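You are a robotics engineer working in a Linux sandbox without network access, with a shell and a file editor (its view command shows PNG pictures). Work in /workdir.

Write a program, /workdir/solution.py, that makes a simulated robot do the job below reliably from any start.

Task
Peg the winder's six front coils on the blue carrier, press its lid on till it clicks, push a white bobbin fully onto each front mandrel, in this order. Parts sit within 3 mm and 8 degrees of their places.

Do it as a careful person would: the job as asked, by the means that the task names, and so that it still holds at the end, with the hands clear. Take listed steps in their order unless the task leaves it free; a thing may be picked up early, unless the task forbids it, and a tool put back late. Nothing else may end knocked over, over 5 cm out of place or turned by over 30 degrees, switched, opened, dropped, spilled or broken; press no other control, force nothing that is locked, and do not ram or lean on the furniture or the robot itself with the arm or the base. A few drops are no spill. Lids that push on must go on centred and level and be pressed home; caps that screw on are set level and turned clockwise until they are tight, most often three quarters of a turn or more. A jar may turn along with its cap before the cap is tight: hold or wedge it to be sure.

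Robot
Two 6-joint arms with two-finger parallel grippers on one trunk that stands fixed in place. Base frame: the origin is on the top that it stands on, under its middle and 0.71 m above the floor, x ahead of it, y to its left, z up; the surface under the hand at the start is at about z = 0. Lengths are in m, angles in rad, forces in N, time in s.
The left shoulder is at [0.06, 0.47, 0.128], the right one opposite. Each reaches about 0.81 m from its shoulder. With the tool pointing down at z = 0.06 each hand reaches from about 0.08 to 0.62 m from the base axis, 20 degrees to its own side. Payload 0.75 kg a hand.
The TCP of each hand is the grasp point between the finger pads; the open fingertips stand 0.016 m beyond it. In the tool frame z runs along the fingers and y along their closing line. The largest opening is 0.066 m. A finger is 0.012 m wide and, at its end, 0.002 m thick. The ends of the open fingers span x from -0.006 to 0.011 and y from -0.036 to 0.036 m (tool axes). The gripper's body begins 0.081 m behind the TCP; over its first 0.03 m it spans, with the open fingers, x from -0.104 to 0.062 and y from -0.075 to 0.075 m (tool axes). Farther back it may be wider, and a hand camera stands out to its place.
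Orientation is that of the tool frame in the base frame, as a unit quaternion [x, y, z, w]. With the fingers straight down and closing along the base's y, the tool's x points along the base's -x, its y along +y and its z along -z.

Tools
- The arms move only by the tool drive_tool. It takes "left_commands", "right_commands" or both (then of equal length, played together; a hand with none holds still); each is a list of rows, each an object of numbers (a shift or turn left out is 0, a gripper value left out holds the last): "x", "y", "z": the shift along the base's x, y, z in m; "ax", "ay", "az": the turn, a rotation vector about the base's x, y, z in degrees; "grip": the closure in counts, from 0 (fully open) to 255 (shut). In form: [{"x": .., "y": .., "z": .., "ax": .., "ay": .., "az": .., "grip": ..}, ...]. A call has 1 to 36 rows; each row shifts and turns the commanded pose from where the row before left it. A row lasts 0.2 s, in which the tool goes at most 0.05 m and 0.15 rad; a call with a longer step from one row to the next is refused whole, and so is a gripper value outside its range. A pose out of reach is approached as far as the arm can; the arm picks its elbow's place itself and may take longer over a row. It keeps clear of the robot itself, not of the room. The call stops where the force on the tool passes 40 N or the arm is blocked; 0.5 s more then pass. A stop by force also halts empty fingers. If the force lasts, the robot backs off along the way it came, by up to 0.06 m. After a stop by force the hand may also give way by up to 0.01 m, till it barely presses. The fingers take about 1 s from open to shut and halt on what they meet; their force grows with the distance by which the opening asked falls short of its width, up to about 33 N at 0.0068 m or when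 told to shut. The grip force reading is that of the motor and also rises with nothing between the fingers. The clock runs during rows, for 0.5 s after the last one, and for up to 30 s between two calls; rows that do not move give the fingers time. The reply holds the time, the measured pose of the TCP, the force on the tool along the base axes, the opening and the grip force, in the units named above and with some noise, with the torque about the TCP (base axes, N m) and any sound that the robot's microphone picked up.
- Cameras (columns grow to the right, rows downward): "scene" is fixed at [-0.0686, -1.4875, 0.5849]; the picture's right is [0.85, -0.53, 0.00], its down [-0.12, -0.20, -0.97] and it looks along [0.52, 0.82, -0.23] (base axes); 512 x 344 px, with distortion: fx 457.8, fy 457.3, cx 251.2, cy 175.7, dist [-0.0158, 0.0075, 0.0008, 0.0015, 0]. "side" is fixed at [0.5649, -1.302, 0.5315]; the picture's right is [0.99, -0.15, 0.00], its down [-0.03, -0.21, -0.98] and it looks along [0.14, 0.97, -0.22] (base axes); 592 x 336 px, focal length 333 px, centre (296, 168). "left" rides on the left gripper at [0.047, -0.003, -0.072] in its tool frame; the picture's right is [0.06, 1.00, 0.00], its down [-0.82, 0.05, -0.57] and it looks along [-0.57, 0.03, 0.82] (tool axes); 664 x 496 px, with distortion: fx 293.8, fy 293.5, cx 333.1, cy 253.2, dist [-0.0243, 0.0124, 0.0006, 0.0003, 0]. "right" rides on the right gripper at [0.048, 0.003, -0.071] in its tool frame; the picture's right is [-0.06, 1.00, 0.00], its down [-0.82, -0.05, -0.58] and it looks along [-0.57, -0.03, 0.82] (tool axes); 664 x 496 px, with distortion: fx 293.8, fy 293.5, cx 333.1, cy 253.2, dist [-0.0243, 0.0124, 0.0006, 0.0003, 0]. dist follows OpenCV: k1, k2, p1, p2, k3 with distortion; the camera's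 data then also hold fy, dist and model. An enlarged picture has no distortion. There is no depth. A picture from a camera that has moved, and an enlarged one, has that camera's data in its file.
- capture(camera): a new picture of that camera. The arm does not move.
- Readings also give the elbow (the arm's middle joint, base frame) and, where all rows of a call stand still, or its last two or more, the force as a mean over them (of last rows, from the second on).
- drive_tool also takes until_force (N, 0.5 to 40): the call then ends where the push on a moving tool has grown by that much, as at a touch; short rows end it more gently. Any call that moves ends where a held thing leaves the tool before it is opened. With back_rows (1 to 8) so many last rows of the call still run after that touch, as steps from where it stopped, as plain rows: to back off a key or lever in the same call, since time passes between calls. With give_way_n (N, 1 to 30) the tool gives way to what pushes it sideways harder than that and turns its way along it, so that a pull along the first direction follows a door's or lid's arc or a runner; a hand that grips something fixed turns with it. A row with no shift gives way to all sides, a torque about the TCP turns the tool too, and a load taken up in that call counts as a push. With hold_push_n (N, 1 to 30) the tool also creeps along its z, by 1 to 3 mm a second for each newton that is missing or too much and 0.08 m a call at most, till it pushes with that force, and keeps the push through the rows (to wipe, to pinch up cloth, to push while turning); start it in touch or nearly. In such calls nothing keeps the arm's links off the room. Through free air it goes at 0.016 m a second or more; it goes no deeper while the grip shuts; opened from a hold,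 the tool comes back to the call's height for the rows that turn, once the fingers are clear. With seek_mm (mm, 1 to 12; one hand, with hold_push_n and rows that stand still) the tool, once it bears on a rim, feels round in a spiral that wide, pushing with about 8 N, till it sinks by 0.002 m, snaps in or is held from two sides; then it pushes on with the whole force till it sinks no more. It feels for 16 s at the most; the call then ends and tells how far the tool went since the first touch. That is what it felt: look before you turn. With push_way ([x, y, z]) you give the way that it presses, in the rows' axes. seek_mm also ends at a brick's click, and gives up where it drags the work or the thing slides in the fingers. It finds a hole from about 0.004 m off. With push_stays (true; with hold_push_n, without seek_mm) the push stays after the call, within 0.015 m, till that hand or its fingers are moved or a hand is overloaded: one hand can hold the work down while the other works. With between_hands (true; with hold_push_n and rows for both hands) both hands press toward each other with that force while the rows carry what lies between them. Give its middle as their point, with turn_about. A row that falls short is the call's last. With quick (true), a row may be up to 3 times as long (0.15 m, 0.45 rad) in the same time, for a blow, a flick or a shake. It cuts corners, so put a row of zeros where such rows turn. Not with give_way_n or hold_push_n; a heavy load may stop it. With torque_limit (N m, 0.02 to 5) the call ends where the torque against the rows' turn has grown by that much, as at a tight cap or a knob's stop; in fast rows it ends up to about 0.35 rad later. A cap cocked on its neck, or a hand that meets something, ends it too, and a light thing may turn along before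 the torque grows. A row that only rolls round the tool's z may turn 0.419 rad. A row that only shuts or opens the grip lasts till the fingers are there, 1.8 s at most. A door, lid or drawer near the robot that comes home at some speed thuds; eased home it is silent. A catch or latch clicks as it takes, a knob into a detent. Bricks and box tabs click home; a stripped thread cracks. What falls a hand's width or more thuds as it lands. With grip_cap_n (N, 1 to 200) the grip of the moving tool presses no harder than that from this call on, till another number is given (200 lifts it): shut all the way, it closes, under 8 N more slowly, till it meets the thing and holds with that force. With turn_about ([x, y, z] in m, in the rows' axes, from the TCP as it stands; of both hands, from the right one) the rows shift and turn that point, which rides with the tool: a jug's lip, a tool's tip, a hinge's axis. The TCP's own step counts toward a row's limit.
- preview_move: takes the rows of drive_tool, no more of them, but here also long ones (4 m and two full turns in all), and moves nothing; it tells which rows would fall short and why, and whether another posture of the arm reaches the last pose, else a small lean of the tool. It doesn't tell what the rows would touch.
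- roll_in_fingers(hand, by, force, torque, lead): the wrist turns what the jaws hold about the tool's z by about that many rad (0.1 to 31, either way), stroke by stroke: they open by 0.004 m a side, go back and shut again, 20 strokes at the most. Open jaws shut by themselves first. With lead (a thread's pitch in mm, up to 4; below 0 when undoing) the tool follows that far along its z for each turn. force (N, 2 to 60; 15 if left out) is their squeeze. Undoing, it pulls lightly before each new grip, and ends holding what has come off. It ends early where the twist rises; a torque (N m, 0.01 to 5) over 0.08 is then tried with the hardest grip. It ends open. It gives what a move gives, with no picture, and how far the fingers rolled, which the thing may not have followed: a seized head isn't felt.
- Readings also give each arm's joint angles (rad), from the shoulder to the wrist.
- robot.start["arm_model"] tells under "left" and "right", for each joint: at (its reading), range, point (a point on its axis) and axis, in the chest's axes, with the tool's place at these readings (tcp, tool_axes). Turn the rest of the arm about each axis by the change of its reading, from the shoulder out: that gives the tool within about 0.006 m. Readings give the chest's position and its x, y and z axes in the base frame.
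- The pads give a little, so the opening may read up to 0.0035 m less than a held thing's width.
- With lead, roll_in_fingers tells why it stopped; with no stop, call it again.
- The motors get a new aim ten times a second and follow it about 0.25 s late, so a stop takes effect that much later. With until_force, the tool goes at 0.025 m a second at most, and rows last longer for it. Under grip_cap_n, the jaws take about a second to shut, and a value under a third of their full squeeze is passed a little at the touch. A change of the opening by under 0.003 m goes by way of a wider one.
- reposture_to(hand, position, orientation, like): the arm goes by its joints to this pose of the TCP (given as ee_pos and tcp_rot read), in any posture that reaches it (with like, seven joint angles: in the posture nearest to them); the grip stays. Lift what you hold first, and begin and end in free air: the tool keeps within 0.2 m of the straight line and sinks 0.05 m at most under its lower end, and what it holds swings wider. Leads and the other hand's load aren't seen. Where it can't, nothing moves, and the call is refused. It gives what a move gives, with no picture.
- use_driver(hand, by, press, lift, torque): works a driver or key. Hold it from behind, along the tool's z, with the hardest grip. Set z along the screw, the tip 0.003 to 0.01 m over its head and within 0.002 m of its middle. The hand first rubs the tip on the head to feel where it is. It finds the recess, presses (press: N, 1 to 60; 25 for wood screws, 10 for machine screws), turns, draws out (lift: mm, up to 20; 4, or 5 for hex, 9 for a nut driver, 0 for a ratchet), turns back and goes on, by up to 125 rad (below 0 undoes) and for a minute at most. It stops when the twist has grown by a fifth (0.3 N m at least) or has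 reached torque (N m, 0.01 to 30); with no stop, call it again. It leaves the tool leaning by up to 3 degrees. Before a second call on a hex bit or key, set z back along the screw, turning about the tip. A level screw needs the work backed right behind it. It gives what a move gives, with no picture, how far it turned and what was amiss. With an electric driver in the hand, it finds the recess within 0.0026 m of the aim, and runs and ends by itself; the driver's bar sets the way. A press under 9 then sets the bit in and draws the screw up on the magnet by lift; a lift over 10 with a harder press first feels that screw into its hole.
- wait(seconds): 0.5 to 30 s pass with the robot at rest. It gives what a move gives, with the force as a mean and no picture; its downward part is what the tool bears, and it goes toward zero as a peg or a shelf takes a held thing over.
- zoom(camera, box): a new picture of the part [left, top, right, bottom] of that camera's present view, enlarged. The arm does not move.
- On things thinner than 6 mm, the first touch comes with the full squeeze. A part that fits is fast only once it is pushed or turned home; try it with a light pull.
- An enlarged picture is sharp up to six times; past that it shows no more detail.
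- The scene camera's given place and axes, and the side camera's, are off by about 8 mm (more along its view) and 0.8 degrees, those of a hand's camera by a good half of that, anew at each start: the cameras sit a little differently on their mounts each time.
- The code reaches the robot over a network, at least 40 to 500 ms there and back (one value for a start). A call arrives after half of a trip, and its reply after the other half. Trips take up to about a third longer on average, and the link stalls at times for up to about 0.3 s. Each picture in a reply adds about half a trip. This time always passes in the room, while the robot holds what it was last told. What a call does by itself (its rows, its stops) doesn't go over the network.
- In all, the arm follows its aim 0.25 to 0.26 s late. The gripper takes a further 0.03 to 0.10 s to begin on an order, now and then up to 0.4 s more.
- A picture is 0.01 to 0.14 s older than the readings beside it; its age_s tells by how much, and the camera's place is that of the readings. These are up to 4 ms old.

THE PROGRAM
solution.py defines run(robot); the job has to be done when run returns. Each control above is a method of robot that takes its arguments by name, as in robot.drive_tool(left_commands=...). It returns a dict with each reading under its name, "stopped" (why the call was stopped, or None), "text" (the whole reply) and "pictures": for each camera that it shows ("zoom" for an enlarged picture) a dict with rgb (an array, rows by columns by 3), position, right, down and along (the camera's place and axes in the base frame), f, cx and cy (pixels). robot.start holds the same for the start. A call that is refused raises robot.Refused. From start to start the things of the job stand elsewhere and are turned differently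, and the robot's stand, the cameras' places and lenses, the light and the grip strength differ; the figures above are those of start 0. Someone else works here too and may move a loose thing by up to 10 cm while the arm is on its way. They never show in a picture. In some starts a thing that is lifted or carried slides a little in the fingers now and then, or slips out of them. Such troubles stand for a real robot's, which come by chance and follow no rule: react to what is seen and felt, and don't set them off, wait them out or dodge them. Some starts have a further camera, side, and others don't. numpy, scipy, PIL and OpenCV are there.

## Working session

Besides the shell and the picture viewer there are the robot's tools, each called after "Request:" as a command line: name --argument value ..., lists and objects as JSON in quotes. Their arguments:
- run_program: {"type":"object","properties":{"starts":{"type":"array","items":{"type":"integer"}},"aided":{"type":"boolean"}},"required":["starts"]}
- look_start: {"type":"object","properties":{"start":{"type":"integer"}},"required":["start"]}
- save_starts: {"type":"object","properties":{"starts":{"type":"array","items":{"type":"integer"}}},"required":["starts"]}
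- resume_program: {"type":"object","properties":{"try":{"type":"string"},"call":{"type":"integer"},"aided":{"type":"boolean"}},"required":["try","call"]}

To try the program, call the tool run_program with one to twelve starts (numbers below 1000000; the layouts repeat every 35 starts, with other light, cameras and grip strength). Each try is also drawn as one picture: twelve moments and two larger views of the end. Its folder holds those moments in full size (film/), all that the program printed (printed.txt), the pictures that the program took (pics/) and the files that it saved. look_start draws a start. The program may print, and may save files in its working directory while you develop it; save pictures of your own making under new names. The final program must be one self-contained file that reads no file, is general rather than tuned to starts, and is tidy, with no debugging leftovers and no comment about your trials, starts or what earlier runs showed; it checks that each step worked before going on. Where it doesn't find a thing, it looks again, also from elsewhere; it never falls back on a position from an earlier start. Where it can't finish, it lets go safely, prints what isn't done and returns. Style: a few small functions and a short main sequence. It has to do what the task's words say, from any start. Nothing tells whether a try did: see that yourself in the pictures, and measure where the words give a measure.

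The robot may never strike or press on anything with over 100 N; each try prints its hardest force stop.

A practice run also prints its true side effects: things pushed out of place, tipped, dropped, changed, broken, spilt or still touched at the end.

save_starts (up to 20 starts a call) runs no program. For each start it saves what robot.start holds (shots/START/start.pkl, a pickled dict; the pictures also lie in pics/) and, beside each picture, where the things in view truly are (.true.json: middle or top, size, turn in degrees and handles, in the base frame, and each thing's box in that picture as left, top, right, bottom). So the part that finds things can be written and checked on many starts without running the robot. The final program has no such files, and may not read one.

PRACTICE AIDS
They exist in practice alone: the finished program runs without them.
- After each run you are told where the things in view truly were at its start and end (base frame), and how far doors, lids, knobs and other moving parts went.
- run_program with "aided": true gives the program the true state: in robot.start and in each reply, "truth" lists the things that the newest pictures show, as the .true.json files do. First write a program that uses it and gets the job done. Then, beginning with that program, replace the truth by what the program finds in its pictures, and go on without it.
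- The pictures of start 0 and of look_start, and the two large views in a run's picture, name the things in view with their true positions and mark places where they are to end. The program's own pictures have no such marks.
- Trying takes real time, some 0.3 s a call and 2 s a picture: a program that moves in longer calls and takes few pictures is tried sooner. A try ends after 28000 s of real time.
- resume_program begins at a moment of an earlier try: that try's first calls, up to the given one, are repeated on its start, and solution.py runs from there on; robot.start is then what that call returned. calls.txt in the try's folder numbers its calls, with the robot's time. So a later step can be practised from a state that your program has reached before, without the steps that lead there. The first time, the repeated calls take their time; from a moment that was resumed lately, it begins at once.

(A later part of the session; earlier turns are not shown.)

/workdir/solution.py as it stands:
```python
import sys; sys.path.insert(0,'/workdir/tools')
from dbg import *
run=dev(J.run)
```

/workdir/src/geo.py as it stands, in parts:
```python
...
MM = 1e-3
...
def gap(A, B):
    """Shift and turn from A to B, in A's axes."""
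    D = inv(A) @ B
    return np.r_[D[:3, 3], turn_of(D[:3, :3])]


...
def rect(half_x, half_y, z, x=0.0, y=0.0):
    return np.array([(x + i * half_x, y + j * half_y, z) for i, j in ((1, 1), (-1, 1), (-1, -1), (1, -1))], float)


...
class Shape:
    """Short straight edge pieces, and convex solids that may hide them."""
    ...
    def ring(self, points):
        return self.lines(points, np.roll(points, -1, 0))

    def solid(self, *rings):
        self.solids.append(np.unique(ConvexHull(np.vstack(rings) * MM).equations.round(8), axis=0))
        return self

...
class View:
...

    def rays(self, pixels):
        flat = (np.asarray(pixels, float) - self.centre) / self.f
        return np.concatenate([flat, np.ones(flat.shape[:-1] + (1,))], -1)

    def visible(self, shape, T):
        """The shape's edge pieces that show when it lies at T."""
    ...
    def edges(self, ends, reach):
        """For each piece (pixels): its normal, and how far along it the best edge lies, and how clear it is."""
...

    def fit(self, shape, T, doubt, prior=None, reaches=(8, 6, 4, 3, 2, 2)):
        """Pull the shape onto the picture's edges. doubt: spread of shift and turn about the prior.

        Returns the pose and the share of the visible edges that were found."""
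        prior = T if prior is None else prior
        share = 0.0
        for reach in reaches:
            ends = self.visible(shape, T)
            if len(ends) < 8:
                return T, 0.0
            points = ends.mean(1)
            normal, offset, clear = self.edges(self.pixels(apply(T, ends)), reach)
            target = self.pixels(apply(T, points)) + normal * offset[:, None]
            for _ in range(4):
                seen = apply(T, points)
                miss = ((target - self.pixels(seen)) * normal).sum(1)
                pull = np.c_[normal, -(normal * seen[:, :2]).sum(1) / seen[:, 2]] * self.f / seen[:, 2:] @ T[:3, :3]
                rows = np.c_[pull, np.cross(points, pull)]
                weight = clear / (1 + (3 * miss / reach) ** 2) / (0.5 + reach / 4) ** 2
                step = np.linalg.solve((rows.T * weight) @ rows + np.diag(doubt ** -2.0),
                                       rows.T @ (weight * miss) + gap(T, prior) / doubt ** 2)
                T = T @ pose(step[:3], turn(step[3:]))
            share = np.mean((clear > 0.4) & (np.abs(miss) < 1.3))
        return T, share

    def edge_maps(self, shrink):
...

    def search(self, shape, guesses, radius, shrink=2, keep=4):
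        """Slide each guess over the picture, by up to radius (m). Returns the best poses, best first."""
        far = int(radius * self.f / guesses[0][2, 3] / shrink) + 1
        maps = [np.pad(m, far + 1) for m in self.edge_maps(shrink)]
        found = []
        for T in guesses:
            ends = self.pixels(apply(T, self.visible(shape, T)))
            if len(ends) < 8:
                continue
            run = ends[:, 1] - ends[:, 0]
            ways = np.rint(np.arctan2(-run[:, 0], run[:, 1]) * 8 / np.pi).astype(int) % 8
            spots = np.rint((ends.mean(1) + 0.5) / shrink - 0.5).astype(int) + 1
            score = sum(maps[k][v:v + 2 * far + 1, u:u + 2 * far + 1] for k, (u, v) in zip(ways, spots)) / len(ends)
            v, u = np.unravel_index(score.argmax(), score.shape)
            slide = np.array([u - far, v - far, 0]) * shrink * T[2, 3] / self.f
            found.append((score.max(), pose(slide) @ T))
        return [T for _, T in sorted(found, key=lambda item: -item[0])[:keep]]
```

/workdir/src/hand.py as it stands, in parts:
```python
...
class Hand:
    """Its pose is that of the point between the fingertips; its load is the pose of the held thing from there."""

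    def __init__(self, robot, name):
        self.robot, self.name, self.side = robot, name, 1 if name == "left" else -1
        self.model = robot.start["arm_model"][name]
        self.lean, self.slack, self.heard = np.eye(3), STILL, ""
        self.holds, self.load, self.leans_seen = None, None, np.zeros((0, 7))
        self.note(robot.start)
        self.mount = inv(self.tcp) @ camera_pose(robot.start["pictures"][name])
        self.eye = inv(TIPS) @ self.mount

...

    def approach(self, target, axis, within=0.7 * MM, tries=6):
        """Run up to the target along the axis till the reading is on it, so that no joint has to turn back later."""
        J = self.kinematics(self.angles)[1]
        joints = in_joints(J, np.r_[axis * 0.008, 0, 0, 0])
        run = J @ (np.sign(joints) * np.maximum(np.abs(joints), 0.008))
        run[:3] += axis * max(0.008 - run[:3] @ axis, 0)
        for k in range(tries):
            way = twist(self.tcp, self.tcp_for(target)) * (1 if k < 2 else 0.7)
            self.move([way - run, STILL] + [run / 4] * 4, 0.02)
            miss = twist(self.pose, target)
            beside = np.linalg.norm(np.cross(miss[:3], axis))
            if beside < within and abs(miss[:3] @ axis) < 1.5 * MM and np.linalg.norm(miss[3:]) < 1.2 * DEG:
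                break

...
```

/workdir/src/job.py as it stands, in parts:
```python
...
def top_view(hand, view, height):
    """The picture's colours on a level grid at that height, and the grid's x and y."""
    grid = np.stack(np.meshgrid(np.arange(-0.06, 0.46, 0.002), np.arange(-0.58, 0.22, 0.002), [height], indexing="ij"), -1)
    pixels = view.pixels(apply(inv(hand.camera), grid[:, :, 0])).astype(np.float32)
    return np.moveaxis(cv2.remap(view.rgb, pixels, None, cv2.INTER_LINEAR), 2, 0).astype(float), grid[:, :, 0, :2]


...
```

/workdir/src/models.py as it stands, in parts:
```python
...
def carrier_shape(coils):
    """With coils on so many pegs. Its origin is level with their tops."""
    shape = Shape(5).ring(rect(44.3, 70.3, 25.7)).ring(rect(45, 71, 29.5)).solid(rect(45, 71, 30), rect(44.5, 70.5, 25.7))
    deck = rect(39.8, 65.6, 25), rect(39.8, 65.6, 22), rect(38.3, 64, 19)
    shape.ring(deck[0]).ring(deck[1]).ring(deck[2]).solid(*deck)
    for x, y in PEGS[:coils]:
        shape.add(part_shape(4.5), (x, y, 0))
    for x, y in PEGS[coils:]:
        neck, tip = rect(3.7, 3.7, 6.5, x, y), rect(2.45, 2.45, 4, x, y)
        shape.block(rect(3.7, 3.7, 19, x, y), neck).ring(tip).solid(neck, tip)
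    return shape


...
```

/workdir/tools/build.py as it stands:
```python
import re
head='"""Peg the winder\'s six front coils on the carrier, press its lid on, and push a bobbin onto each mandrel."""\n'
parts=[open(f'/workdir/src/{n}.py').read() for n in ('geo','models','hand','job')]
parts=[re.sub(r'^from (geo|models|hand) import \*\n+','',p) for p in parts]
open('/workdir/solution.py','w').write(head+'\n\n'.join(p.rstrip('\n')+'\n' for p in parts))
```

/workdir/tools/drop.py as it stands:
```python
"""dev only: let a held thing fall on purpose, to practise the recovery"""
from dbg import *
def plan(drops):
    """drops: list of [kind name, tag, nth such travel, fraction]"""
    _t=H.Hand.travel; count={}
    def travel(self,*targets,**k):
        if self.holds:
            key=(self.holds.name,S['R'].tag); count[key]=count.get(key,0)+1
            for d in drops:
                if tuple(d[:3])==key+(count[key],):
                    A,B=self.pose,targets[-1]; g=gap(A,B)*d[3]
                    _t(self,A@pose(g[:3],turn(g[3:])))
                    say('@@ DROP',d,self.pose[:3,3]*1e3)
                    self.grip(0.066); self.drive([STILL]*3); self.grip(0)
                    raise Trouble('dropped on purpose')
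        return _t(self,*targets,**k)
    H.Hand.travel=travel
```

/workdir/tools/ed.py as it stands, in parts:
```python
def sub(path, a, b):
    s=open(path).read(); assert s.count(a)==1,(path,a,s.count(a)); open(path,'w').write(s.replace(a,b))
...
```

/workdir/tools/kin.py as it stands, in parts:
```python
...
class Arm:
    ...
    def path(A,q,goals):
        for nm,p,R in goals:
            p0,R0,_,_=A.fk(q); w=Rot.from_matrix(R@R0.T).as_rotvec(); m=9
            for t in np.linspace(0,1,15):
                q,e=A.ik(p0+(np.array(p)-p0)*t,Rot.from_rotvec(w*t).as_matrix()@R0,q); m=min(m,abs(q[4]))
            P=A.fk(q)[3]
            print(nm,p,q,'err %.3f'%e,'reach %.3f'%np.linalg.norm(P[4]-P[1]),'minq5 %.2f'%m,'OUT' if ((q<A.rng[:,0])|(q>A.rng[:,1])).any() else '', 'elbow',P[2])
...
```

```bash
cd /workdir && cp solution.py /tmp/keep.py && python tools/build.py && cp solution.py /tmp/built.py && cp /tmp/keep.py solution.py && awk 'length>120{print FILENAME": "FNR": "length}' src/*.py; python -m pyflakes /tmp/built.py 2>&1 | head; python - <<'E'
import ast,re
src=open('/tmp/built.py').read(); t=ast.parse(src)
names=[]
for n in ast.walk(t):
    if isinstance(n,(ast.FunctionDef,ast.ClassDef)): names.append(n.name)
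for n in t.body:
    if isinstance(n,ast.Assign):
        for x in ast.walk(n.targets[0]):
            if isinstance(x,ast.Name): names.append(x.id)
for n in names:
    c=len(re.findall(r'\b'+n+r'\b',src))
    if c<2: print('unused',n)
# default params never passed
for f in ast.walk(t):
    if isinstance(f,ast.FunctionDef) and f.args.defaults:
        args=[a.arg for a in f.args.args]; 
        if args and args[0]=='self': args=args[1:]
        for k,a in list(enumerate(args))[-len(f.args.defaults):]:
            used=False
            for c in ast.walk(t):
                if isinstance(c,ast.Call) and (getattr(c.func,'attr',None)==f.name or getattr(c.func,'id',None)==f.name):
                    if len(c.args)>k or any(isinstance(x,ast.Starred) for x in c.args) or any(kw.arg==a for kw in c.keywords): used=True
            if not used: print('default never overridden',f.name,a)
E
cat tools/someone.py | head -30
```

```text
src/job.py: 78: 123
src/models.py: 16: 122
python3.13: No module named pyflakes
unused rays
default never overridden fit prior
default never overridden fit reaches
default never overridden search keep
default never overridden approach tries
"""things that were moved between two sights of them"""
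import glob,re,sys,numpy as np
n=0
for f in sorted(glob.glob('/workdir/runs/0[2-9]*_*/log.txt')):
    if f.split('/')[3]<(sys.argv[1] if len(sys.argv)>1 else '024'): continue
    n+=1; L=open(f).read().split('\n')
    for i,l in enumerate(L):
        m=re.search(r'TROUBLE at (\d+) in (\w+) : the (\w+) was not seen',l)
        if m and m[2] in('grab','home_in','peg_coil','close_lid'):
            kind='coil' if m[3]=='bobbin' else m[3]
            good=lambda x:(q:=re.search(r'look v\d+ %s sh ([\d.]+) \[[^\]]*\] at \[([^\]]*)\]'%kind,x)) and float(q[1])>.6 and np.array(q[2].split(),float)
            a=[g for x in L[:i] if isinstance(g:=good(x),np.ndarray)]; b=[g for x in L[i:] if isinstance(g:=good(x),np.ndarray)]
            tray=[x.split()[-1] for x in L[:i] if 'tray 0.' in x]
            if a and b: print(f.split('/')[3],m[1],m[3],a[-1].round(),b[0].round(),'d',(b[0]-a[-1]).round()[:2],'tray',tray[-1:], 'DROP' if any('@@' in x for x in L[:i]) else '')
print(n,'runs')
```

```bash
cd /workdir && cat tools/ed.py && python - <<'E'
import sys; sys.path.insert(0,'tools')
from ed import *
sub(G,'''    def rays(self, pixels):
        flat = (np.asarray(pixels, float) - self.centre) / self.f
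        return np.concatenate([flat, np.ones(flat.shape[:-1] + (1,))], -1)

''','')
sub(G,'''    def fit(self, shape, T, doubt, prior=None, reaches=(8, 6, 4, 3, 2, 2)):
        """Pull the shape onto the picture's edges. doubt: spread of shift and turn about the prior.

        Returns the pose and the share of the visible edges that were found."""
        prior = T if prior is None else prior
        share = 0.0
        for reach in reaches:
''','''    def fit(self, shape, guess, doubt):
        """Pull the shape onto the picture's edges. doubt: spread of shift and turn about the guess.

        Returns the pose and the share of the visible edges that were found."""
        T = guess
        for reach in 8, 6, 4, 3, 2, 2:
''')
sub(G,'gap(T, prior)','gap(T, guess)')
sub(G,'''            share = np.mean((clear > 0.4) & (np.abs(miss) < 1.3))
        return T, share
''','''        return T, np.mean((clear > 0.4) & (np.abs(miss) < 1.3))
''')
sub(G,'radius, shrink=2, keep=4):','radius, shrink=2):')
sub(G,'Returns the best poses, best first.','Returns the four best poses.')
sub(G,'[:keep]]','[:4]]')
sub(H,'within=0.7 * MM, tries=6):','within=0.7 * MM):')
sub(H,'for k in range(tries):','for k in range(6):')
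sub(H,'''        self.holds, self.load, self.leans_seen = None, None, np.zeros((0, 7))
''','''        self.holds, self.load, self.leans_seen = None, None, np.zeros((0, 7))
        self.other, self.front, self.tray = None, None, None
''')
sub(H,'''    """Its pose is that of the point between the fingertips; its load is the pose of the held thing from there."""
''','''    """pose: of the point between the fingertips; load: the held thing's pose from there; lean: how the tool is
    truly turned against its reading; front, tray: how far ahead this hand finds the coils and the tray's edge."""
''')
sub(M,'''    shape = Shape(5).ring(rect(44.3, 70.3, 25.7)).ring(rect(45, 71, 29.5)).solid(rect(45, 71, 30), rect(44.5, 70.5, 25.7))
''','''    shape = Shape(5).ring(rect(44.3, 70.3, 25.7)).ring(rect(45, 71, 29.5))
    shape.solid(rect(45, 71, 30), rect(44.5, 70.5, 25.7))
''')
sub(J,'''    grid = np.stack(np.meshgrid(np.arange(-0.06, 0.46, 0.002), np.arange(-0.58, 0.22, 0.002), [height], indexing="ij"), -1)
''','''    xs, ys = np.arange(-0.06, 0.46, 0.002), np.arange(-0.58, 0.22, 0.002)
    grid = np.stack(np.meshgrid(xs, ys, [height], indexing="ij"), -1)
''')
E
awk 'length>120{print FILENAME": "FNR": "length}' src/*.py; grep -n "rays\|prior" tools/*.py | head; python tools/someone.py 024 | tail -40
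```

```text
def sub(path, a, b):
    s=open(path).read(); assert s.count(a)==1,(path,a,s.count(a)); open(path,'w').write(s.replace(a,b))
H='/workdir/src/hand.py'; J='/workdir/src/job.py'; M='/workdir/src/models.py'; G='/workdir/src/geo.py'
tools/ba.py:16:def bundle(make,par,free,views,Ts,reaches=(8,6,4,3,2,2),sig=1.0,priors=None,doubt=None):
029_start31 39 carrier [249.  20.  31.] [177.  68.  33.] d [-72.  49.] tray ['0.298'] 
030_start13 501 bobbin [ 207. -486.   27.] [ 220. -482.   36.] d [13.  4.] tray ['0.300'] 
030_start13 516 bobbin [ 207. -486.   27.] [ 221. -484.   33.] d [14.  3.] tray ['0.300'] 
030_start20 97 carrier [203.   9.  29.] [203.   9.  30.] d [0. 0.] tray ['0.360'] 
030_start22 328 bobbin [ 324. -427.   27.] [ 324. -427.   28.] d [-0.  0.] tray ['0.350'] 
030_start22 336 bobbin [ 324. -427.   28.] [ 323. -427.   28.] d [-0.  0.] tray ['0.338'] 
030_start22 345 bobbin [ 323. -427.   28.] [ 323. -427.   28.] d [ 0. -0.] tray ['0.338'] 
030_start22 353 bobbin [ 323. -427.   28.] [ 323. -427.   28.] d [0. 0.] tray ['0.338'] 
031_start29 530 bobbin [ 199. -397.   22.] [ 200. -397.   21.] d [1. 0.] tray ['0.338'] 
031_start29 553 bobbin [ 200. -396.   22.] [ 200. -396.   23.] d [-0.  0.] tray ['0.342'] 
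031_start29 562 bobbin [ 200. -396.   23.] [ 200. -396.   21.] d [-0. -0.] tray ['0.340'] 
031_start34 19 lid [239. -96.  42.] [ 142. -100.   43.] d [-96.  -4.] tray ['0.302'] 
032_start204 27 lid [211. -68.  44.] [286. -64.  45.] d [75.  4.] tray ['0.312'] 
032_start208 21 lid [251. -74.  39.] [178. -55.  40.] d [-73.  20.] tray ['0.334'] 
033_start211 259 lid [  98. -200.   41.] [  80. -142.   40.] d [-17.  58.] tray ['0.324'] 
036_start213 318 lid [  97. -197.   45.] [188. -60. -20.] d [ 91. 136.] tray ['0.386'] DROP
036_start215 317 lid [160. -38.  16.] [194. -47.  52.] d [35. -8.] tray ['0.352'] DROP
036_start215 349 lid [188. -46.  56.] [193. -47.  54.] d [ 6. -1.] tray ['0.346'] DROP
036_start215 394 carrier [231.  -5.  30.] [227.  -4.  30.] d [-4.  1.] tray ['0.352'] DROP
036_start48 44 carrier [210.  40.  30.] [251.  12.  30.] d [ 41. -28.] tray ['0.302'] 
037_start44 24 lid [274. -73.  43.] [182. -62.  38.] d [-92.  11.] tray ['0.362'] 
038_start64 47 carrier [286.  89.  33.] [210. 134.  33.] d [-75.  46.] tray ['0.350'] 
039_start61 22 lid [297. -73.  45.] [386. -52.  47.] d [89. 22.] tray ['0.360'] 
039_start65 21 lid [256. -82.  42.] [347. -75.  44.] d [90.  7.] tray ['0.364'] 
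040_start50 51 lid [316. -87.  51.] [313. -86.  43.] d [-3.  1.] tray ['0.300'] 
041_start69 481 carrier [260. 102.  29.] [332.  69.  32.] d [ 72. -32.] tray ['0.304'] 
043_start75 261 lid [ 102. -201.   39.] [ 132. -145.   41.] d [30. 56.] tray ['0.340'] 
043_start78 265 lid [  98. -202.   44.] [ 113. -252.   43.] d [ 15. -51.] tray ['0.384'] 
043_start85 43 carrier [271.  86.  31.] [236.  33.  31.] d [-35. -53.] tray ['0.302'] 
136 runs
```

```bash
cd /workdir && cat tools/shift.py; ls runs | sed 's/_start.*//' | uniq -c | tail -12; grep -h "^ *##" runs/03[5-7]_*/log.txt | head -40
```

```text
"""dev only: leave things elsewhere than the program believes, to practise finding moved things"""
from drop import *
def shift(lid=None,bobbins=(),carrier=None):
    _p=J.put_down; todo={'lid':[lid] if lid else [],'bobbin':list(bobbins),'coil':[]}
    def put_down(hand,spot):
        l=todo[hand.holds.name]
        if l: spot=np.array(l.pop(0)); say('## SHIFT',hand.holds.name,spot*1e3)
        return _p(hand,spot)
    J.put_down=put_down
    _d=J.draw_carrier; c=[carrier] if carrier else []
    def draw(hand,bench):
        if c:
            keep_=J.WORK_SPOT; J.WORK_SPOT=np.array(c[0]); say('## SHIFT carrier',J.WORK_SPOT*1e3)
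            try: _d(hand,bench); c.pop()
            finally: J.WORK_SPOT=keep_
            bench.carrier=(.25,.08)
        _d(hand,bench)
    J.draw_carrier=draw
START=int(os.getcwd().split('start')[-1]) if 'start' in os.getcwd() else -1
     12 032
     12 033
      4 034
      1 035
     10 036
     10 037
     12 038
     12 039
      4 040
      6 041
      6 042
     12 043
  ## SHIFT lid [  10. -190.]
## SHIFT carrier [110. 100.]
    ## SHIFT bobbin [ 140. -170.]
    ## SHIFT bobbin [140. -75.]
    ## SHIFT bobbin [  60. -130.]
  ## SHIFT lid [  30. -140.]
## SHIFT carrier [110.   0.]
    ## SHIFT bobbin [235. -75.]
    ## SHIFT bobbin [  80. -100.]
  ## SHIFT lid [  30. -270.]
## SHIFT carrier [100. 160.]
    ## SHIFT bobbin [ 100. -160.]
    ## SHIFT bobbin [140. -75.]
    ## SHIFT bobbin [ 200. -120.]
  ## SHIFT lid [  80. -110.]
## SHIFT carrier [200. -50.]
    ## SHIFT bobbin [  50. -115.]
  ## SHIFT lid [ 110. -290.]
## SHIFT carrier [130. -30.]
    ## SHIFT bobbin [120. -40.]
```

Request:
run_program --starts '[86,87,88,89,90,91,92,93,94,95,96,97]'

```text
start 86: the program ran to its end; ended at 856 s after 628 calls; force stops 1, the hardest at 40 N; side effects: none; picture: runs/044_start86/film.png
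truly, at the start (base frame, m): blue coil carrier middle [0.253, 0.097, 0.013], turned -87.0 degrees; wound coil middle [0.448, 0.124, 0.227], turned -90.0 degrees; wound coil middle [0.448, 0.024, 0.227], turned -90.0 degrees; wound coil middle [0.448, -0.076, 0.227], turned -90.0 degrees; wound coil middle [0.448, -0.176, 0.227], turned -90.0 degrees; wound coil middle [0.448, -0.276, 0.227], turned -90.0 degrees; wound coil middle [0.448, -0.376, 0.227], turned -90.0 degrees; clear carrier lid middle [0.282, -0.072, 0.024], turned 88.0 degrees; wound coil middle [0.685, 0.124, 0.297], turned -90.0 degrees; wound coil middle [0.685, 0.024, 0.297], turned -90.0 degrees; wound coil middle [0.685, -0.076, 0.297], turned -90.0 degrees; wound coil middle [0.685, -0.176, 0.297], turned -90.0 degrees; wound coil middle [0.685, -0.276, 0.297], turned -90.0 degrees; wound coil middle [0.685, -0.376, 0.297], turned -90.0 degrees; white bobbin middle [0.308, -0.352, 0.019], turned -93.0 degrees; white bobbin middle [0.306, -0.396, 0.019], turned -93.0 degrees
truly, at the end (base frame, m): blue coil carrier middle [0.203, 0.051, 0.013], turned -88.0 degrees; wound coil middle [0.223, 0.096, 0.021], turned -88.0 degrees; wound coil middle [0.181, 0.094, 0.021], turned -88.0 degrees; wound coil middle [0.224, 0.052, 0.021], turned -89.0 degrees; wound coil middle [0.183, 0.05, 0.021], turned -88.0 degrees; wound coil middle [0.226, 0.008, 0.021], turned -88.0 degrees; wound coil middle [0.184, 0.007, 0.021], turned -88.0 degrees; clear carrier lid middle [0.203, 0.051, 0.03], turned 92.0 degrees; wound coil middle [0.685, 0.124, 0.297], turned -90.0 degrees; wound coil middle [0.685, 0.024, 0.297], turned -90.0 degrees; wound coil middle [0.685, -0.076, 0.297], turned -90.0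 degrees; wound coil middle [0.685, -0.176, 0.297], turned -90.0 degrees; wound coil middle [0.685, -0.276, 0.297], turned -90.0 degrees; wound coil middle [0.685, -0.376, 0.297], turned -90.0 degrees; white bobbin middle [0.449, 0.124, 0.227], turned -90.0 degrees; white bobbin middle [0.449, 0.024, 0.227], turned -90.0 degrees

start 87: the program ran to its end; ended at 1089 s after 628 calls; force stops 0; side effects: none; picture: runs/044_start87/film.png
truly, at the start (base frame, m): blue coil carrier middle [0.24, 0.104, 0.013], turned -90.0 degrees; wound coil middle [0.448, 0.124, 0.227], turned -90.0 degrees; wound coil middle [0.448, 0.024, 0.227], turned -90.0 degrees; wound coil middle [0.448, -0.076, 0.227], turned -90.0 degrees; wound coil middle [0.448, -0.176, 0.227], turned -90.0 degrees; wound coil middle [0.448, -0.276, 0.227], turned -90.0 degrees; wound coil middle [0.448, -0.376, 0.227], turned -90.0 degrees; clear carrier lid middle [0.236, -0.063, 0.024], turned -97.0 degrees; wound coil middle [0.685, 0.124, 0.297], turned -90.0 degrees; wound coil middle [0.685, 0.024, 0.297], turned -90.0 degrees; wound coil middle [0.685, -0.076, 0.297], turned -90.0 degrees; wound coil middle [0.685, -0.176, 0.297], turned -90.0 degrees; wound coil middle [0.685, -0.276, 0.297], turned -90.0 degrees; wound coil middle [0.685, -0.376, 0.297], turned -90.0 degrees; white bobbin middle [0.296, -0.364, 0.019], turned -101.0 degrees; white bobbin middle [0.288, -0.407, 0.019], turned -101.0 degrees
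truly, at the end (base frame, m): blue coil carrier middle [0.204, 0.059, 0.013], turned -90.0 degrees; wound coil middle [0.225, 0.102, 0.021], turned -90.0 degrees; wound coil middle [0.183, 0.102, 0.021], turned -90.0 degrees; wound coil middle [0.225, 0.058, 0.021], turned -90.0 degrees; wound coil middle [0.183, 0.059, 0.021], turned -90.0 degrees; wound coil middle [0.225, 0.014, 0.021], turned -91.0 degrees; wound coil middle [0.183, 0.015, 0.021], turned -90.0 degrees; clear carrier lid middle [0.204, 0.059, 0.03], turned -90.0 degrees; wound coil middle [0.685, 0.124, 0.297], turned -90.0 degrees; wound coil middle [0.685, 0.024, 0.297], turned -90.0 degrees; wound coil middle [0.685, -0.076, 0.297], turned -90.0 degrees; wound coil middle [0.685, -0.176, 0.297], turned -90.0 degrees; wound coil middle [0.685, -0.276, 0.297], turned -90.0 degrees; wound coil middle [0.685, -0.376, 0.297], turned -90.0 degrees; white bobbin middle [0.449, 0.124, 0.227], turned -90.0 degrees; white bobbin middle [0.449, 0.024, 0.227], turned -90.0 degrees

start 88: the program ran to its end; ended at 865 s after 586 calls; force stops 0; side effects: none; picture: runs/044_start88/film.png
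truly, at the start (base frame, m): blue coil carrier middle [0.244, 0.096, 0.013], turned -96.0 degrees; wound coil middle [0.448, 0.124, 0.227], turned -90.0 degrees; wound coil middle [0.448, 0.024, 0.227], turned -90.0 degrees; wound coil middle [0.448, -0.076, 0.227], turned -90.0 degrees; wound coil middle [0.448, -0.176, 0.227], turned -90.0 degrees; wound coil middle [0.448, -0.276, 0.227], turned -90.0 degrees; wound coil middle [0.448, -0.376, 0.227], turned -90.0 degrees; clear carrier lid middle [0.252, -0.073, 0.024], turned -89.0 degrees; wound coil middle [0.685, 0.124, 0.297], turned -90.0 degrees; wound coil middle [0.685, 0.024, 0.297], turned -90.0 degrees; wound coil middle [0.685, -0.076, 0.297], turned -90.0 degrees; wound coil middle [0.685, -0.176, 0.297], turned -90.0 degrees; wound coil middle [0.685, -0.276, 0.297], turned -90.0 degrees; wound coil middle [0.685, -0.376, 0.297], turned -90.0 degrees; white bobbin middle [0.308, -0.337, 0.019], turned -113.0 degrees; white bobbin middle [0.291, -0.377, 0.019], turned -113.0 degrees
truly, at the end (base frame, m): blue coil carrier middle [0.2, 0.057, 0.013], turned -89.0 degrees; wound coil middle [0.22, 0.101, 0.021], turned -89.0 degrees; wound coil middle [0.178, 0.101, 0.021], turned -88.0 degrees; wound coil middle [0.22, 0.058, 0.021], turned -89.0 degrees; wound coil middle [0.179, 0.057, 0.021], turned -89.0 degrees; wound coil middle [0.221, 0.013, 0.021], turned -89.0 degrees; wound coil middle [0.179, 0.013, 0.021], turned -89.0 degrees; clear carrier lid middle [0.2, 0.057, 0.03], turned -89.0 degrees; wound coil middle [0.685, 0.124, 0.297], turned -90.0 degrees; wound coil middle [0.685, 0.024, 0.297], turned -90.0 degrees; wound coil middle [0.685, -0.076, 0.297], turned -90.0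 degrees; wound coil middle [0.685, -0.176, 0.297], turned -90.0 degrees; wound coil middle [0.685, -0.276, 0.297], turned -90.0 degrees; wound coil middle [0.685, -0.376, 0.297], turned -90.0 degrees; white bobbin middle [0.449, 0.124, 0.227], turned -90.0 degrees; white bobbin middle [0.449, 0.024, 0.227], turned -90.0 degrees

start 89: the program ran to its end; ended at 947 s after 565 calls; force stops 0; side effects: none; picture: runs/044_start89/film.png
truly, at the start (base frame, m): blue coil carrier middle [0.258, 0.093, 0.013], turned -67.0 degrees; wound coil middle [0.448, 0.124, 0.227], turned -90.0 degrees; wound coil middle [0.448, 0.024, 0.227], turned -90.0 degrees; wound coil middle [0.448, -0.076, 0.227], turned -90.0 degrees; wound coil middle [0.448, -0.176, 0.227], turned -90.0 degrees; wound coil middle [0.448, -0.276, 0.227], turned -90.0 degrees; wound coil middle [0.448, -0.376, 0.227], turned -90.0 degrees; clear carrier lid middle [0.276, -0.078, 0.024], turned -84.0 degrees; wound coil middle [0.685, 0.124, 0.297], turned -90.0 degrees; wound coil middle [0.685, 0.024, 0.297], turned -90.0 degrees; wound coil middle [0.685, -0.076, 0.297], turned -90.0 degrees; wound coil middle [0.685, -0.176, 0.297], turned -90.0 degrees; wound coil middle [0.685, -0.276, 0.297], turned -90.0 degrees; wound coil middle [0.685, -0.376, 0.297], turned -90.0 degrees; white bobbin middle [0.261, -0.318, 0.019], turned 17.0 degrees; white bobbin middle [0.26, -0.376, 0.019], turned -76.0 degrees
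truly, at the end (base frame, m): blue coil carrier middle [0.206, 0.046, 0.013], turned -91.0 degrees; wound coil middle [0.228, 0.09, 0.021], turned -91.0 degrees; wound coil middle [0.186, 0.09, 0.021], turned -90.0 degrees; wound coil middle [0.227, 0.046, 0.021], turned -90.0 degrees; wound coil middle [0.185, 0.046, 0.021], turned -91.0 degrees; wound coil middle [0.227, 0.002, 0.021], turned -90.0 degrees; wound coil middle [0.185, 0.002, 0.021], turned -90.0 degrees; clear carrier lid middle [0.206, 0.046, 0.03], turned -91.0 degrees; wound coil middle [0.685, 0.124, 0.297], turned -90.0 degrees; wound coil middle [0.685, 0.024, 0.297], turned -90.0 degrees; wound coil middle [0.685, -0.076, 0.297], turned -90.0 degrees; wound coil middle [0.685, -0.176, 0.297], turned -90.0 degrees; wound coil middle [0.685, -0.276, 0.297], turned -90.0 degrees; wound coil middle [0.685, -0.376, 0.297], turned -90.0 degrees; white bobbin middle [0.449, -0.376, 0.227], turned -90.0 degrees; white bobbin middle [0.449, 0.024, 0.227], turned -90.0 degrees

start 90: the program ran to its end; ended at 805 s after 600 calls; force stops 0; side effects: none; picture: runs/044_start90/film.png
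truly, at the start (base frame, m): blue coil carrier middle [0.26, 0.093, 0.013], turned -103.0 degrees; wound coil middle [0.448, 0.124, 0.227], turned -90.0 degrees; wound coil middle [0.448, 0.024, 0.227], turned -90.0 degrees; wound coil middle [0.448, -0.076, 0.227], turned -90.0 degrees; wound coil middle [0.448, -0.176, 0.227], turned -90.0 degrees; wound coil middle [0.448, -0.276, 0.227], turned -90.0 degrees; wound coil middle [0.448, -0.376, 0.227], turned -90.0 degrees; clear carrier lid middle [0.239, -0.076, 0.024], turned -98.0 degrees; wound coil middle [0.685, 0.124, 0.297], turned -90.0 degrees; wound coil middle [0.685, 0.024, 0.297], turned -90.0 degrees; wound coil middle [0.685, -0.076, 0.297], turned -90.0 degrees; wound coil middle [0.685, -0.176, 0.297], turned -90.0 degrees; wound coil middle [0.685, -0.276, 0.297], turned -90.0 degrees; wound coil middle [0.685, -0.376, 0.297], turned -90.0 degrees; white bobbin middle [0.289, -0.342, 0.019], turned -97.0 degrees; white bobbin middle [0.284, -0.386, 0.019], turned -97.0 degrees
truly, at the end (base frame, m): blue coil carrier middle [0.201, 0.056, 0.013], turned -89.0 degrees; wound coil middle [0.221, 0.101, 0.021], turned -88.0 degrees; wound coil middle [0.179, 0.1, 0.021], turned -87.0 degrees; wound coil middle [0.222, 0.057, 0.021], turned -89.0 degrees; wound coil middle [0.18, 0.056, 0.021], turned -88.0 degrees; wound coil middle [0.223, 0.013, 0.021], turned -90.0 degrees; wound coil middle [0.181, 0.012, 0.021], turned -89.0 degrees; clear carrier lid middle [0.201, 0.056, 0.03], turned -89.0 degrees; wound coil middle [0.685, 0.124, 0.297], turned -90.0 degrees; wound coil middle [0.685, 0.024, 0.297], turned -90.0 degrees; wound coil middle [0.685, -0.076, 0.297], turned -90.0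 degrees; wound coil middle [0.685, -0.176, 0.297], turned -90.0 degrees; wound coil middle [0.685, -0.276, 0.297], turned -90.0 degrees; wound coil middle [0.685, -0.376, 0.297], turned -90.0 degrees; white bobbin middle [0.449, 0.124, 0.227], turned -90.0 degrees; white bobbin middle [0.449, 0.024, 0.227], turned -90.0 degrees

start 91: the program ran to its end; ended at 827 s after 628 calls; force stops 0; side effects: none; picture: runs/044_start91/film.png
truly, at the start (base frame, m): blue coil carrier middle [0.231, 0.093, 0.013], turned -91.0 degrees; wound coil middle [0.398, 0.124, 0.227], turned -90.0 degrees; wound coil middle [0.398, 0.024, 0.227], turned -90.0 degrees; wound coil middle [0.398, -0.076, 0.227], turned -90.0 degrees; wound coil middle [0.398, -0.176, 0.227], turned -90.0 degrees; wound coil middle [0.398, -0.276, 0.227], turned -90.0 degrees; wound coil middle [0.398, -0.376, 0.227], turned -90.0 degrees; clear carrier lid middle [0.227, -0.078, 0.024], turned -81.0 degrees; wound coil middle [0.635, 0.024, 0.297], turned -90.0 degrees; wound coil middle [0.635, -0.076, 0.297], turned -90.0 degrees; wound coil middle [0.635, -0.176, 0.297], turned -90.0 degrees; wound coil middle [0.635, -0.276, 0.297], turned -90.0 degrees; wound coil middle [0.635, -0.376, 0.297], turned -90.0 degrees; white bobbin middle [0.227, -0.318, 0.019], turned -71.0 degrees; white bobbin middle [0.241, -0.359, 0.019], turned -71.0 degrees; white bobbin middle [0.255, -0.401, 0.019], turned -71.0 degrees
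truly, at the end (base frame, m): blue coil carrier middle [0.2, 0.046, 0.013], turned -90.0 degrees; wound coil middle [0.221, 0.09, 0.021], turned -89.0 degrees; wound coil middle [0.179, 0.09, 0.021], turned -89.0 degrees; wound coil middle [0.221, 0.046, 0.021], turned -89.0 degrees; wound coil middle [0.179, 0.046, 0.021], turned -90.0 degrees; wound coil middle [0.222, 0.003, 0.021], turned -89.0 degrees; wound coil middle [0.18, 0.002, 0.021], turned -90.0 degrees; clear carrier lid middle [0.2, 0.046, 0.03], turned -90.0 degrees; wound coil middle [0.635, 0.024, 0.297], turned -90.0 degrees; wound coil middle [0.635, -0.076, 0.297], turned -90.0 degrees; wound coil middle [0.635, -0.176, 0.297], turned -90.0 degrees; wound coil middle [0.635, -0.276, 0.297], turned -90.0 degrees; wound coil middle [0.635, -0.376, 0.297], turned -90.0 degrees; white bobbin middle [0.399, -0.376, 0.227], turned -90.0 degrees; white bobbin middle [0.399, 0.024, 0.227], turned -90.0 degrees; white bobbin middle [0.399, 0.124, 0.227], turned -90.0 degrees

start 92: the program ran to its end; ended at 947 s after 580 calls; force stops 0; side effects: none; picture: runs/044_start92/film.png
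truly, at the start (base frame, m): blue coil carrier middle [0.291, 0.103, 0.013], turned -93.0 degrees; wound coil middle [0.448, 0.124, 0.227], turned -90.0 degrees; wound coil middle [0.448, 0.024, 0.227], turned -90.0 degrees; wound coil middle [0.448, -0.076, 0.227], turned -90.0 degrees; wound coil middle [0.448, -0.176, 0.227], turned -90.0 degrees; wound coil middle [0.448, -0.276, 0.227], turned -90.0 degrees; wound coil middle [0.448, -0.376, 0.227], turned -90.0 degrees; clear carrier lid middle [0.237, -0.062, 0.024], turned -102.0 degrees; wound coil middle [0.685, 0.024, 0.297], turned -90.0 degrees; wound coil middle [0.685, -0.076, 0.297], turned -90.0 degrees; wound coil middle [0.685, -0.176, 0.297], turned -90.0 degrees; wound coil middle [0.685, -0.276, 0.297], turned -90.0 degrees; wound coil middle [0.685, -0.376, 0.297], turned -90.0 degrees; white bobbin middle [0.288, -0.325, 0.019], turned -72.0 degrees; white bobbin middle [0.302, -0.366, 0.019], turned -72.0 degrees; white bobbin middle [0.315, -0.408, 0.019], turned -72.0 degrees
truly, at the end (base frame, m): blue coil carrier middle [0.197, 0.056, 0.013], turned -87.0 degrees; wound coil middle [0.215, 0.101, 0.021], turned -87.0 degrees; wound coil middle [0.174, 0.099, 0.021], turned -88.0 degrees; wound coil middle [0.218, 0.057, 0.021], turned -87.0 degrees; wound coil middle [0.176, 0.055, 0.021], turned -88.0 degrees; wound coil middle [0.22, 0.013, 0.021], turned -87.0 degrees; wound coil middle [0.178, 0.011, 0.021], turned -88.0 degrees; clear carrier lid middle [0.197, 0.056, 0.03], turned -87.0 degrees; wound coil middle [0.685, 0.024, 0.297], turned -90.0 degrees; wound coil middle [0.685, -0.076, 0.297], turned -90.0 degrees; wound coil middle [0.685, -0.176, 0.297], turned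 -90.0 degrees; wound coil middle [0.685, -0.276, 0.297], turned -90.0 degrees; wound coil middle [0.685, -0.376, 0.297], turned -90.0 degrees; white bobbin middle [0.449, -0.376, 0.227], turned -90.0 degrees; white bobbin middle [0.449, 0.024, 0.227], turned -90.0 degrees; white bobbin middle [0.449, 0.124, 0.227], turned -90.0 degrees

start 93: the program ran to its end; ended at 997 s after 628 calls; force stops 0; side effects: none; picture: runs/044_start93/film.png
truly, at the start (base frame, m): blue coil carrier middle [0.214, 0.095, 0.013], turned -152.0 degrees; wound coil middle [0.448, 0.124, 0.227], turned -90.0 degrees; wound coil middle [0.448, 0.024, 0.227], turned -90.0 degrees; wound coil middle [0.448, -0.076, 0.227], turned -90.0 degrees; wound coil middle [0.448, -0.176, 0.227], turned -90.0 degrees; wound coil middle [0.448, -0.276, 0.227], turned -90.0 degrees; wound coil middle [0.448, -0.376, 0.227], turned -90.0 degrees; clear carrier lid middle [0.241, -0.072, 0.024], turned -77.0 degrees; wound coil middle [0.685, 0.024, 0.297], turned -90.0 degrees; wound coil middle [0.685, -0.076, 0.297], turned -90.0 degrees; wound coil middle [0.685, -0.176, 0.297], turned -90.0 degrees; wound coil middle [0.685, -0.276, 0.297], turned -90.0 degrees; wound coil middle [0.685, -0.376, 0.297], turned -90.0 degrees; white bobbin middle [0.308, -0.328, 0.019], turned -88.0 degrees; white bobbin middle [0.31, -0.372, 0.019], turned -88.0 degrees; white bobbin middle [0.311, -0.416, 0.019], turned -88.0 degrees
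truly, at the end (base frame, m): blue coil carrier middle [0.2, 0.058, 0.013], turned -90.0 degrees; wound coil middle [0.221, 0.102, 0.021], turned -90.0 degrees; wound coil middle [0.179, 0.102, 0.021], turned -90.0 degrees; wound coil middle [0.221, 0.057, 0.021], turned -90.0 degrees; wound coil middle [0.179, 0.058, 0.021], turned -90.0 degrees; wound coil middle [0.221, 0.014, 0.021], turned -90.0 degrees; wound coil middle [0.179, 0.014, 0.021], turned -90.0 degrees; clear carrier lid middle [0.2, 0.058, 0.03], turned -90.0 degrees; wound coil middle [0.685, 0.024, 0.297], turned -90.0 degrees; wound coil middle [0.685, -0.076, 0.297], turned -90.0 degrees; wound coil middle [0.685, -0.176, 0.297], turned -90.0 degrees; wound coil middle [0.685, -0.276, 0.297], turned -90.0 degrees; wound coil middle [0.685, -0.376, 0.297], turned -90.0 degrees; white bobbin middle [0.449, -0.376, 0.227], turned -90.0 degrees; white bobbin middle [0.449, 0.024, 0.227], turned -90.0 degrees; white bobbin middle [0.449, 0.124, 0.227], turned -90.0 degrees

start 94: the program ran to its end; ended at 800 s after 598 calls; force stops 0; side effects: none; picture: runs/044_start94/film.png
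truly, at the start (base frame, m): blue coil carrier middle [0.298, 0.087, 0.013], turned -96.0 degrees; wound coil middle [0.448, 0.124, 0.227], turned -90.0 degrees; wound coil middle [0.448, 0.024, 0.227], turned -90.0 degrees; wound coil middle [0.448, -0.076, 0.227], turned -90.0 degrees; wound coil middle [0.448, -0.176, 0.227], turned -90.0 degrees; wound coil middle [0.448, -0.276, 0.227], turned -90.0 degrees; wound coil middle [0.448, -0.376, 0.227], turned -90.0 degrees; clear carrier lid middle [0.272, -0.082, 0.024], turned -93.0 degrees; wound coil middle [0.685, 0.124, 0.297], turned -90.0 degrees; wound coil middle [0.685, 0.024, 0.297], turned -90.0 degrees; wound coil middle [0.685, -0.076, 0.297], turned -90.0 degrees; wound coil middle [0.685, -0.176, 0.297], turned -90.0 degrees; wound coil middle [0.685, -0.276, 0.297], turned -90.0 degrees; wound coil middle [0.685, -0.376, 0.297], turned -90.0 degrees; white bobbin middle [0.279, -0.34, 0.019], turned -75.0 degrees; white bobbin middle [0.29, -0.382, 0.019], turned -75.0 degrees
truly, at the end (base frame, m): blue coil carrier middle [0.204, 0.063, 0.013], turned -91.0 degrees; wound coil middle [0.225, 0.106, 0.021], turned -92.0 degrees; wound coil middle [0.184, 0.107, 0.021], turned -91.0 degrees; wound coil middle [0.225, 0.062, 0.021], turned -90.0 degrees; wound coil middle [0.183, 0.063, 0.021], turned -91.0 degrees; wound coil middle [0.224, 0.018, 0.021], turned -91.0 degrees; wound coil middle [0.182, 0.019, 0.021], turned -92.0 degrees; clear carrier lid middle [0.204, 0.063, 0.03], turned -91.0 degrees; wound coil middle [0.685, 0.124, 0.297], turned -90.0 degrees; wound coil middle [0.685, 0.024, 0.297], turned -90.0 degrees; wound coil middle [0.685, -0.076, 0.297], turned -90.0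 degrees; wound coil middle [0.685, -0.176, 0.297], turned -90.0 degrees; wound coil middle [0.685, -0.276, 0.297], turned -90.0 degrees; wound coil middle [0.685, -0.376, 0.297], turned -90.0 degrees; white bobbin middle [0.449, -0.376, 0.227], turned -90.0 degrees; white bobbin middle [0.449, 0.024, 0.227], turned -90.0 degrees

start 95: the program ran to its end; ended at 848 s after 610 calls; force stops 0; side effects: none; picture: runs/044_start95/film.png
truly, at the start (base frame, m): blue coil carrier middle [0.239, 0.083, 0.013], turned -90.0 degrees; wound coil middle [0.448, 0.124, 0.227], turned -90.0 degrees; wound coil middle [0.448, 0.024, 0.227], turned -90.0 degrees; wound coil middle [0.448, -0.076, 0.227], turned -90.0 degrees; wound coil middle [0.448, -0.176, 0.227], turned -90.0 degrees; wound coil middle [0.448, -0.276, 0.227], turned -90.0 degrees; wound coil middle [0.448, -0.376, 0.227], turned -90.0 degrees; clear carrier lid middle [0.302, -0.079, 0.024], turned -97.0 degrees; wound coil middle [0.685, 0.124, 0.297], turned -90.0 degrees; wound coil middle [0.685, 0.024, 0.297], turned -90.0 degrees; wound coil middle [0.685, -0.076, 0.297], turned -90.0 degrees; wound coil middle [0.685, -0.176, 0.297], turned -90.0 degrees; wound coil middle [0.685, -0.276, 0.297], turned -90.0 degrees; wound coil middle [0.685, -0.376, 0.297], turned -90.0 degrees; white bobbin middle [0.268, -0.325, 0.019], turned -60.0 degrees; white bobbin middle [0.29, -0.363, 0.019], turned -60.0 degrees
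truly, at the end (base frame, m): blue coil carrier middle [0.207, 0.05, 0.013], turned -92.0 degrees; wound coil middle [0.229, 0.093, 0.021], turned -92.0 degrees; wound coil middle [0.187, 0.095, 0.021], turned -93.0 degrees; wound coil middle [0.227, 0.05, 0.021], turned -91.0 degrees; wound coil middle [0.186, 0.051, 0.021], turned -92.0 degrees; wound coil middle [0.226, 0.006, 0.021], turned -92.0 degrees; wound coil middle [0.184, 0.007, 0.021], turned -92.0 degrees; clear carrier lid middle [0.207, 0.05, 0.03], turned -92.0 degrees; wound coil middle [0.685, 0.124, 0.297], turned -90.0 degrees; wound coil middle [0.685, 0.024, 0.297], turned -90.0 degrees; wound coil middle [0.685, -0.076, 0.297], turned -90.0 degrees; wound coil middle [0.685, -0.176, 0.297], turned -90.0 degrees; wound coil middle [0.685, -0.276, 0.297], turned -90.0 degrees; wound coil middle [0.685, -0.376, 0.297], turned -90.0 degrees; white bobbin middle [0.449, -0.276, 0.227], turned -90.0 degrees; white bobbin middle [0.449, 0.024, 0.227], turned -90.0 degrees

start 96: the program ran to its end; ended at 950 s after 594 calls; force stops 0; side effects: none; picture: runs/044_start96/film.png
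truly, at the start (base frame, m): blue coil carrier middle [0.241, 0.089, 0.013], turned -85.0 degrees; wound coil middle [0.448, 0.124, 0.227], turned -90.0 degrees; wound coil middle [0.448, 0.024, 0.227], turned -90.0 degrees; wound coil middle [0.448, -0.076, 0.227], turned -90.0 degrees; wound coil middle [0.448, -0.176, 0.227], turned -90.0 degrees; wound coil middle [0.448, -0.276, 0.227], turned -90.0 degrees; wound coil middle [0.448, -0.376, 0.227], turned -90.0 degrees; clear carrier lid middle [0.291, -0.074, 0.024], turned -84.0 degrees; wound coil middle [0.685, 0.024, 0.297], turned -90.0 degrees; wound coil middle [0.685, -0.076, 0.297], turned -90.0 degrees; wound coil middle [0.685, -0.176, 0.297], turned -90.0 degrees; wound coil middle [0.685, -0.276, 0.297], turned -90.0 degrees; wound coil middle [0.685, -0.376, 0.297], turned -90.0 degrees; white bobbin middle [0.308, -0.342, 0.019], turned -99.0 degrees; white bobbin middle [0.302, -0.385, 0.019], turned -99.0 degrees; white bobbin middle [0.295, -0.429, 0.019], turned -99.0 degrees
truly, at the end (base frame, m): blue coil carrier middle [0.202, 0.054, 0.013], turned -91.0 degrees; wound coil middle [0.223, 0.098, 0.021], turned -90.0 degrees; wound coil middle [0.181, 0.098, 0.021], turned -90.0 degrees; wound coil middle [0.223, 0.054, 0.021], turned -91.0 degrees; wound coil middle [0.18, 0.054, 0.021], turned -91.0 degrees; wound coil middle [0.222, 0.01, 0.021], turned -91.0 degrees; wound coil middle [0.18, 0.01, 0.021], turned -90.0 degrees; clear carrier lid middle [0.202, 0.054, 0.03], turned -91.0 degrees; wound coil middle [0.685, 0.024, 0.297], turned -90.0 degrees; wound coil middle [0.685, -0.076, 0.297], turned -90.0 degrees; wound coil middle [0.685, -0.176, 0.297], turned -90.0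 degrees; wound coil middle [0.685, -0.276, 0.297], turned -90.0 degrees; wound coil middle [0.685, -0.376, 0.297], turned -90.0 degrees; white bobbin middle [0.449, 0.124, 0.227], turned -90.0 degrees; white bobbin middle [0.449, 0.024, 0.227], turned -90.0 degrees; white bobbin middle [0.449, -0.376, 0.227], turned -90.0 degrees

start 97: the program ran to its end; ended at 1073 s after 599 calls; force stops 0; side effects: none; picture: runs/044_start97/film.png
truly, at the start (base frame, m): blue coil carrier middle [0.292, 0.088, 0.013], turned -90.0 degrees; wound coil middle [0.448, 0.124, 0.227], turned -90.0 degrees; wound coil middle [0.448, 0.024, 0.227], turned -90.0 degrees; wound coil middle [0.448, -0.076, 0.227], turned -90.0 degrees; wound coil middle [0.448, -0.176, 0.227], turned -90.0 degrees; wound coil middle [0.448, -0.276, 0.227], turned -90.0 degrees; wound coil middle [0.448, -0.376, 0.227], turned -90.0 degrees; clear carrier lid middle [0.292, -0.08, 0.024], turned -91.0 degrees; wound coil middle [0.685, 0.124, 0.297], turned -90.0 degrees; wound coil middle [0.685, 0.024, 0.297], turned -90.0 degrees; wound coil middle [0.685, -0.076, 0.297], turned -90.0 degrees; wound coil middle [0.685, -0.176, 0.297], turned -90.0 degrees; wound coil middle [0.685, -0.276, 0.297], turned -90.0 degrees; wound coil middle [0.685, -0.376, 0.297], turned -90.0 degrees; white bobbin middle [0.289, -0.319, 0.019], turned -105.0 degrees; white bobbin middle [0.278, -0.362, 0.019], turned -105.0 degrees
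truly, at the end (base frame, m): blue coil carrier middle [0.203, 0.056, 0.013], turned -90.0 degrees; wound coil middle [0.182, 0.099, 0.021], turned -89.0 degrees; wound coil middle [0.224, 0.056, 0.021], turned -90.0 degrees; wound coil middle [0.182, 0.056, 0.021], turned -90.0 degrees; wound coil middle [0.224, 0.012, 0.021], turned -91.0 degrees; wound coil middle [0.182, 0.011, 0.021], turned -90.0 degrees; clear carrier lid middle [0.203, 0.056, 0.03], turned -90.0 degrees; wound coil middle [0.685, 0.124, 0.297], turned -90.0 degrees; wound coil middle [0.685, 0.024, 0.297], turned -90.0 degrees; wound coil middle [0.685, -0.076, 0.297], turned -90.0 degrees; wound coil middle [0.685, -0.176, 0.297], turned -90.0 degrees; wound coil middle [0.685, -0.276, 0.297], turned -90.0 degrees; wound coil middle [0.685, -0.376, 0.297], turned -90.0 degrees; white bobbin middle [0.449, 0.124, 0.227], turned -90.0 degrees; white bobbin middle [0.449, 0.024, 0.227], turned -90.0 degrees; white bobbin middle [0.449, -0.376, 0.227], turned -90.0 degrees
```

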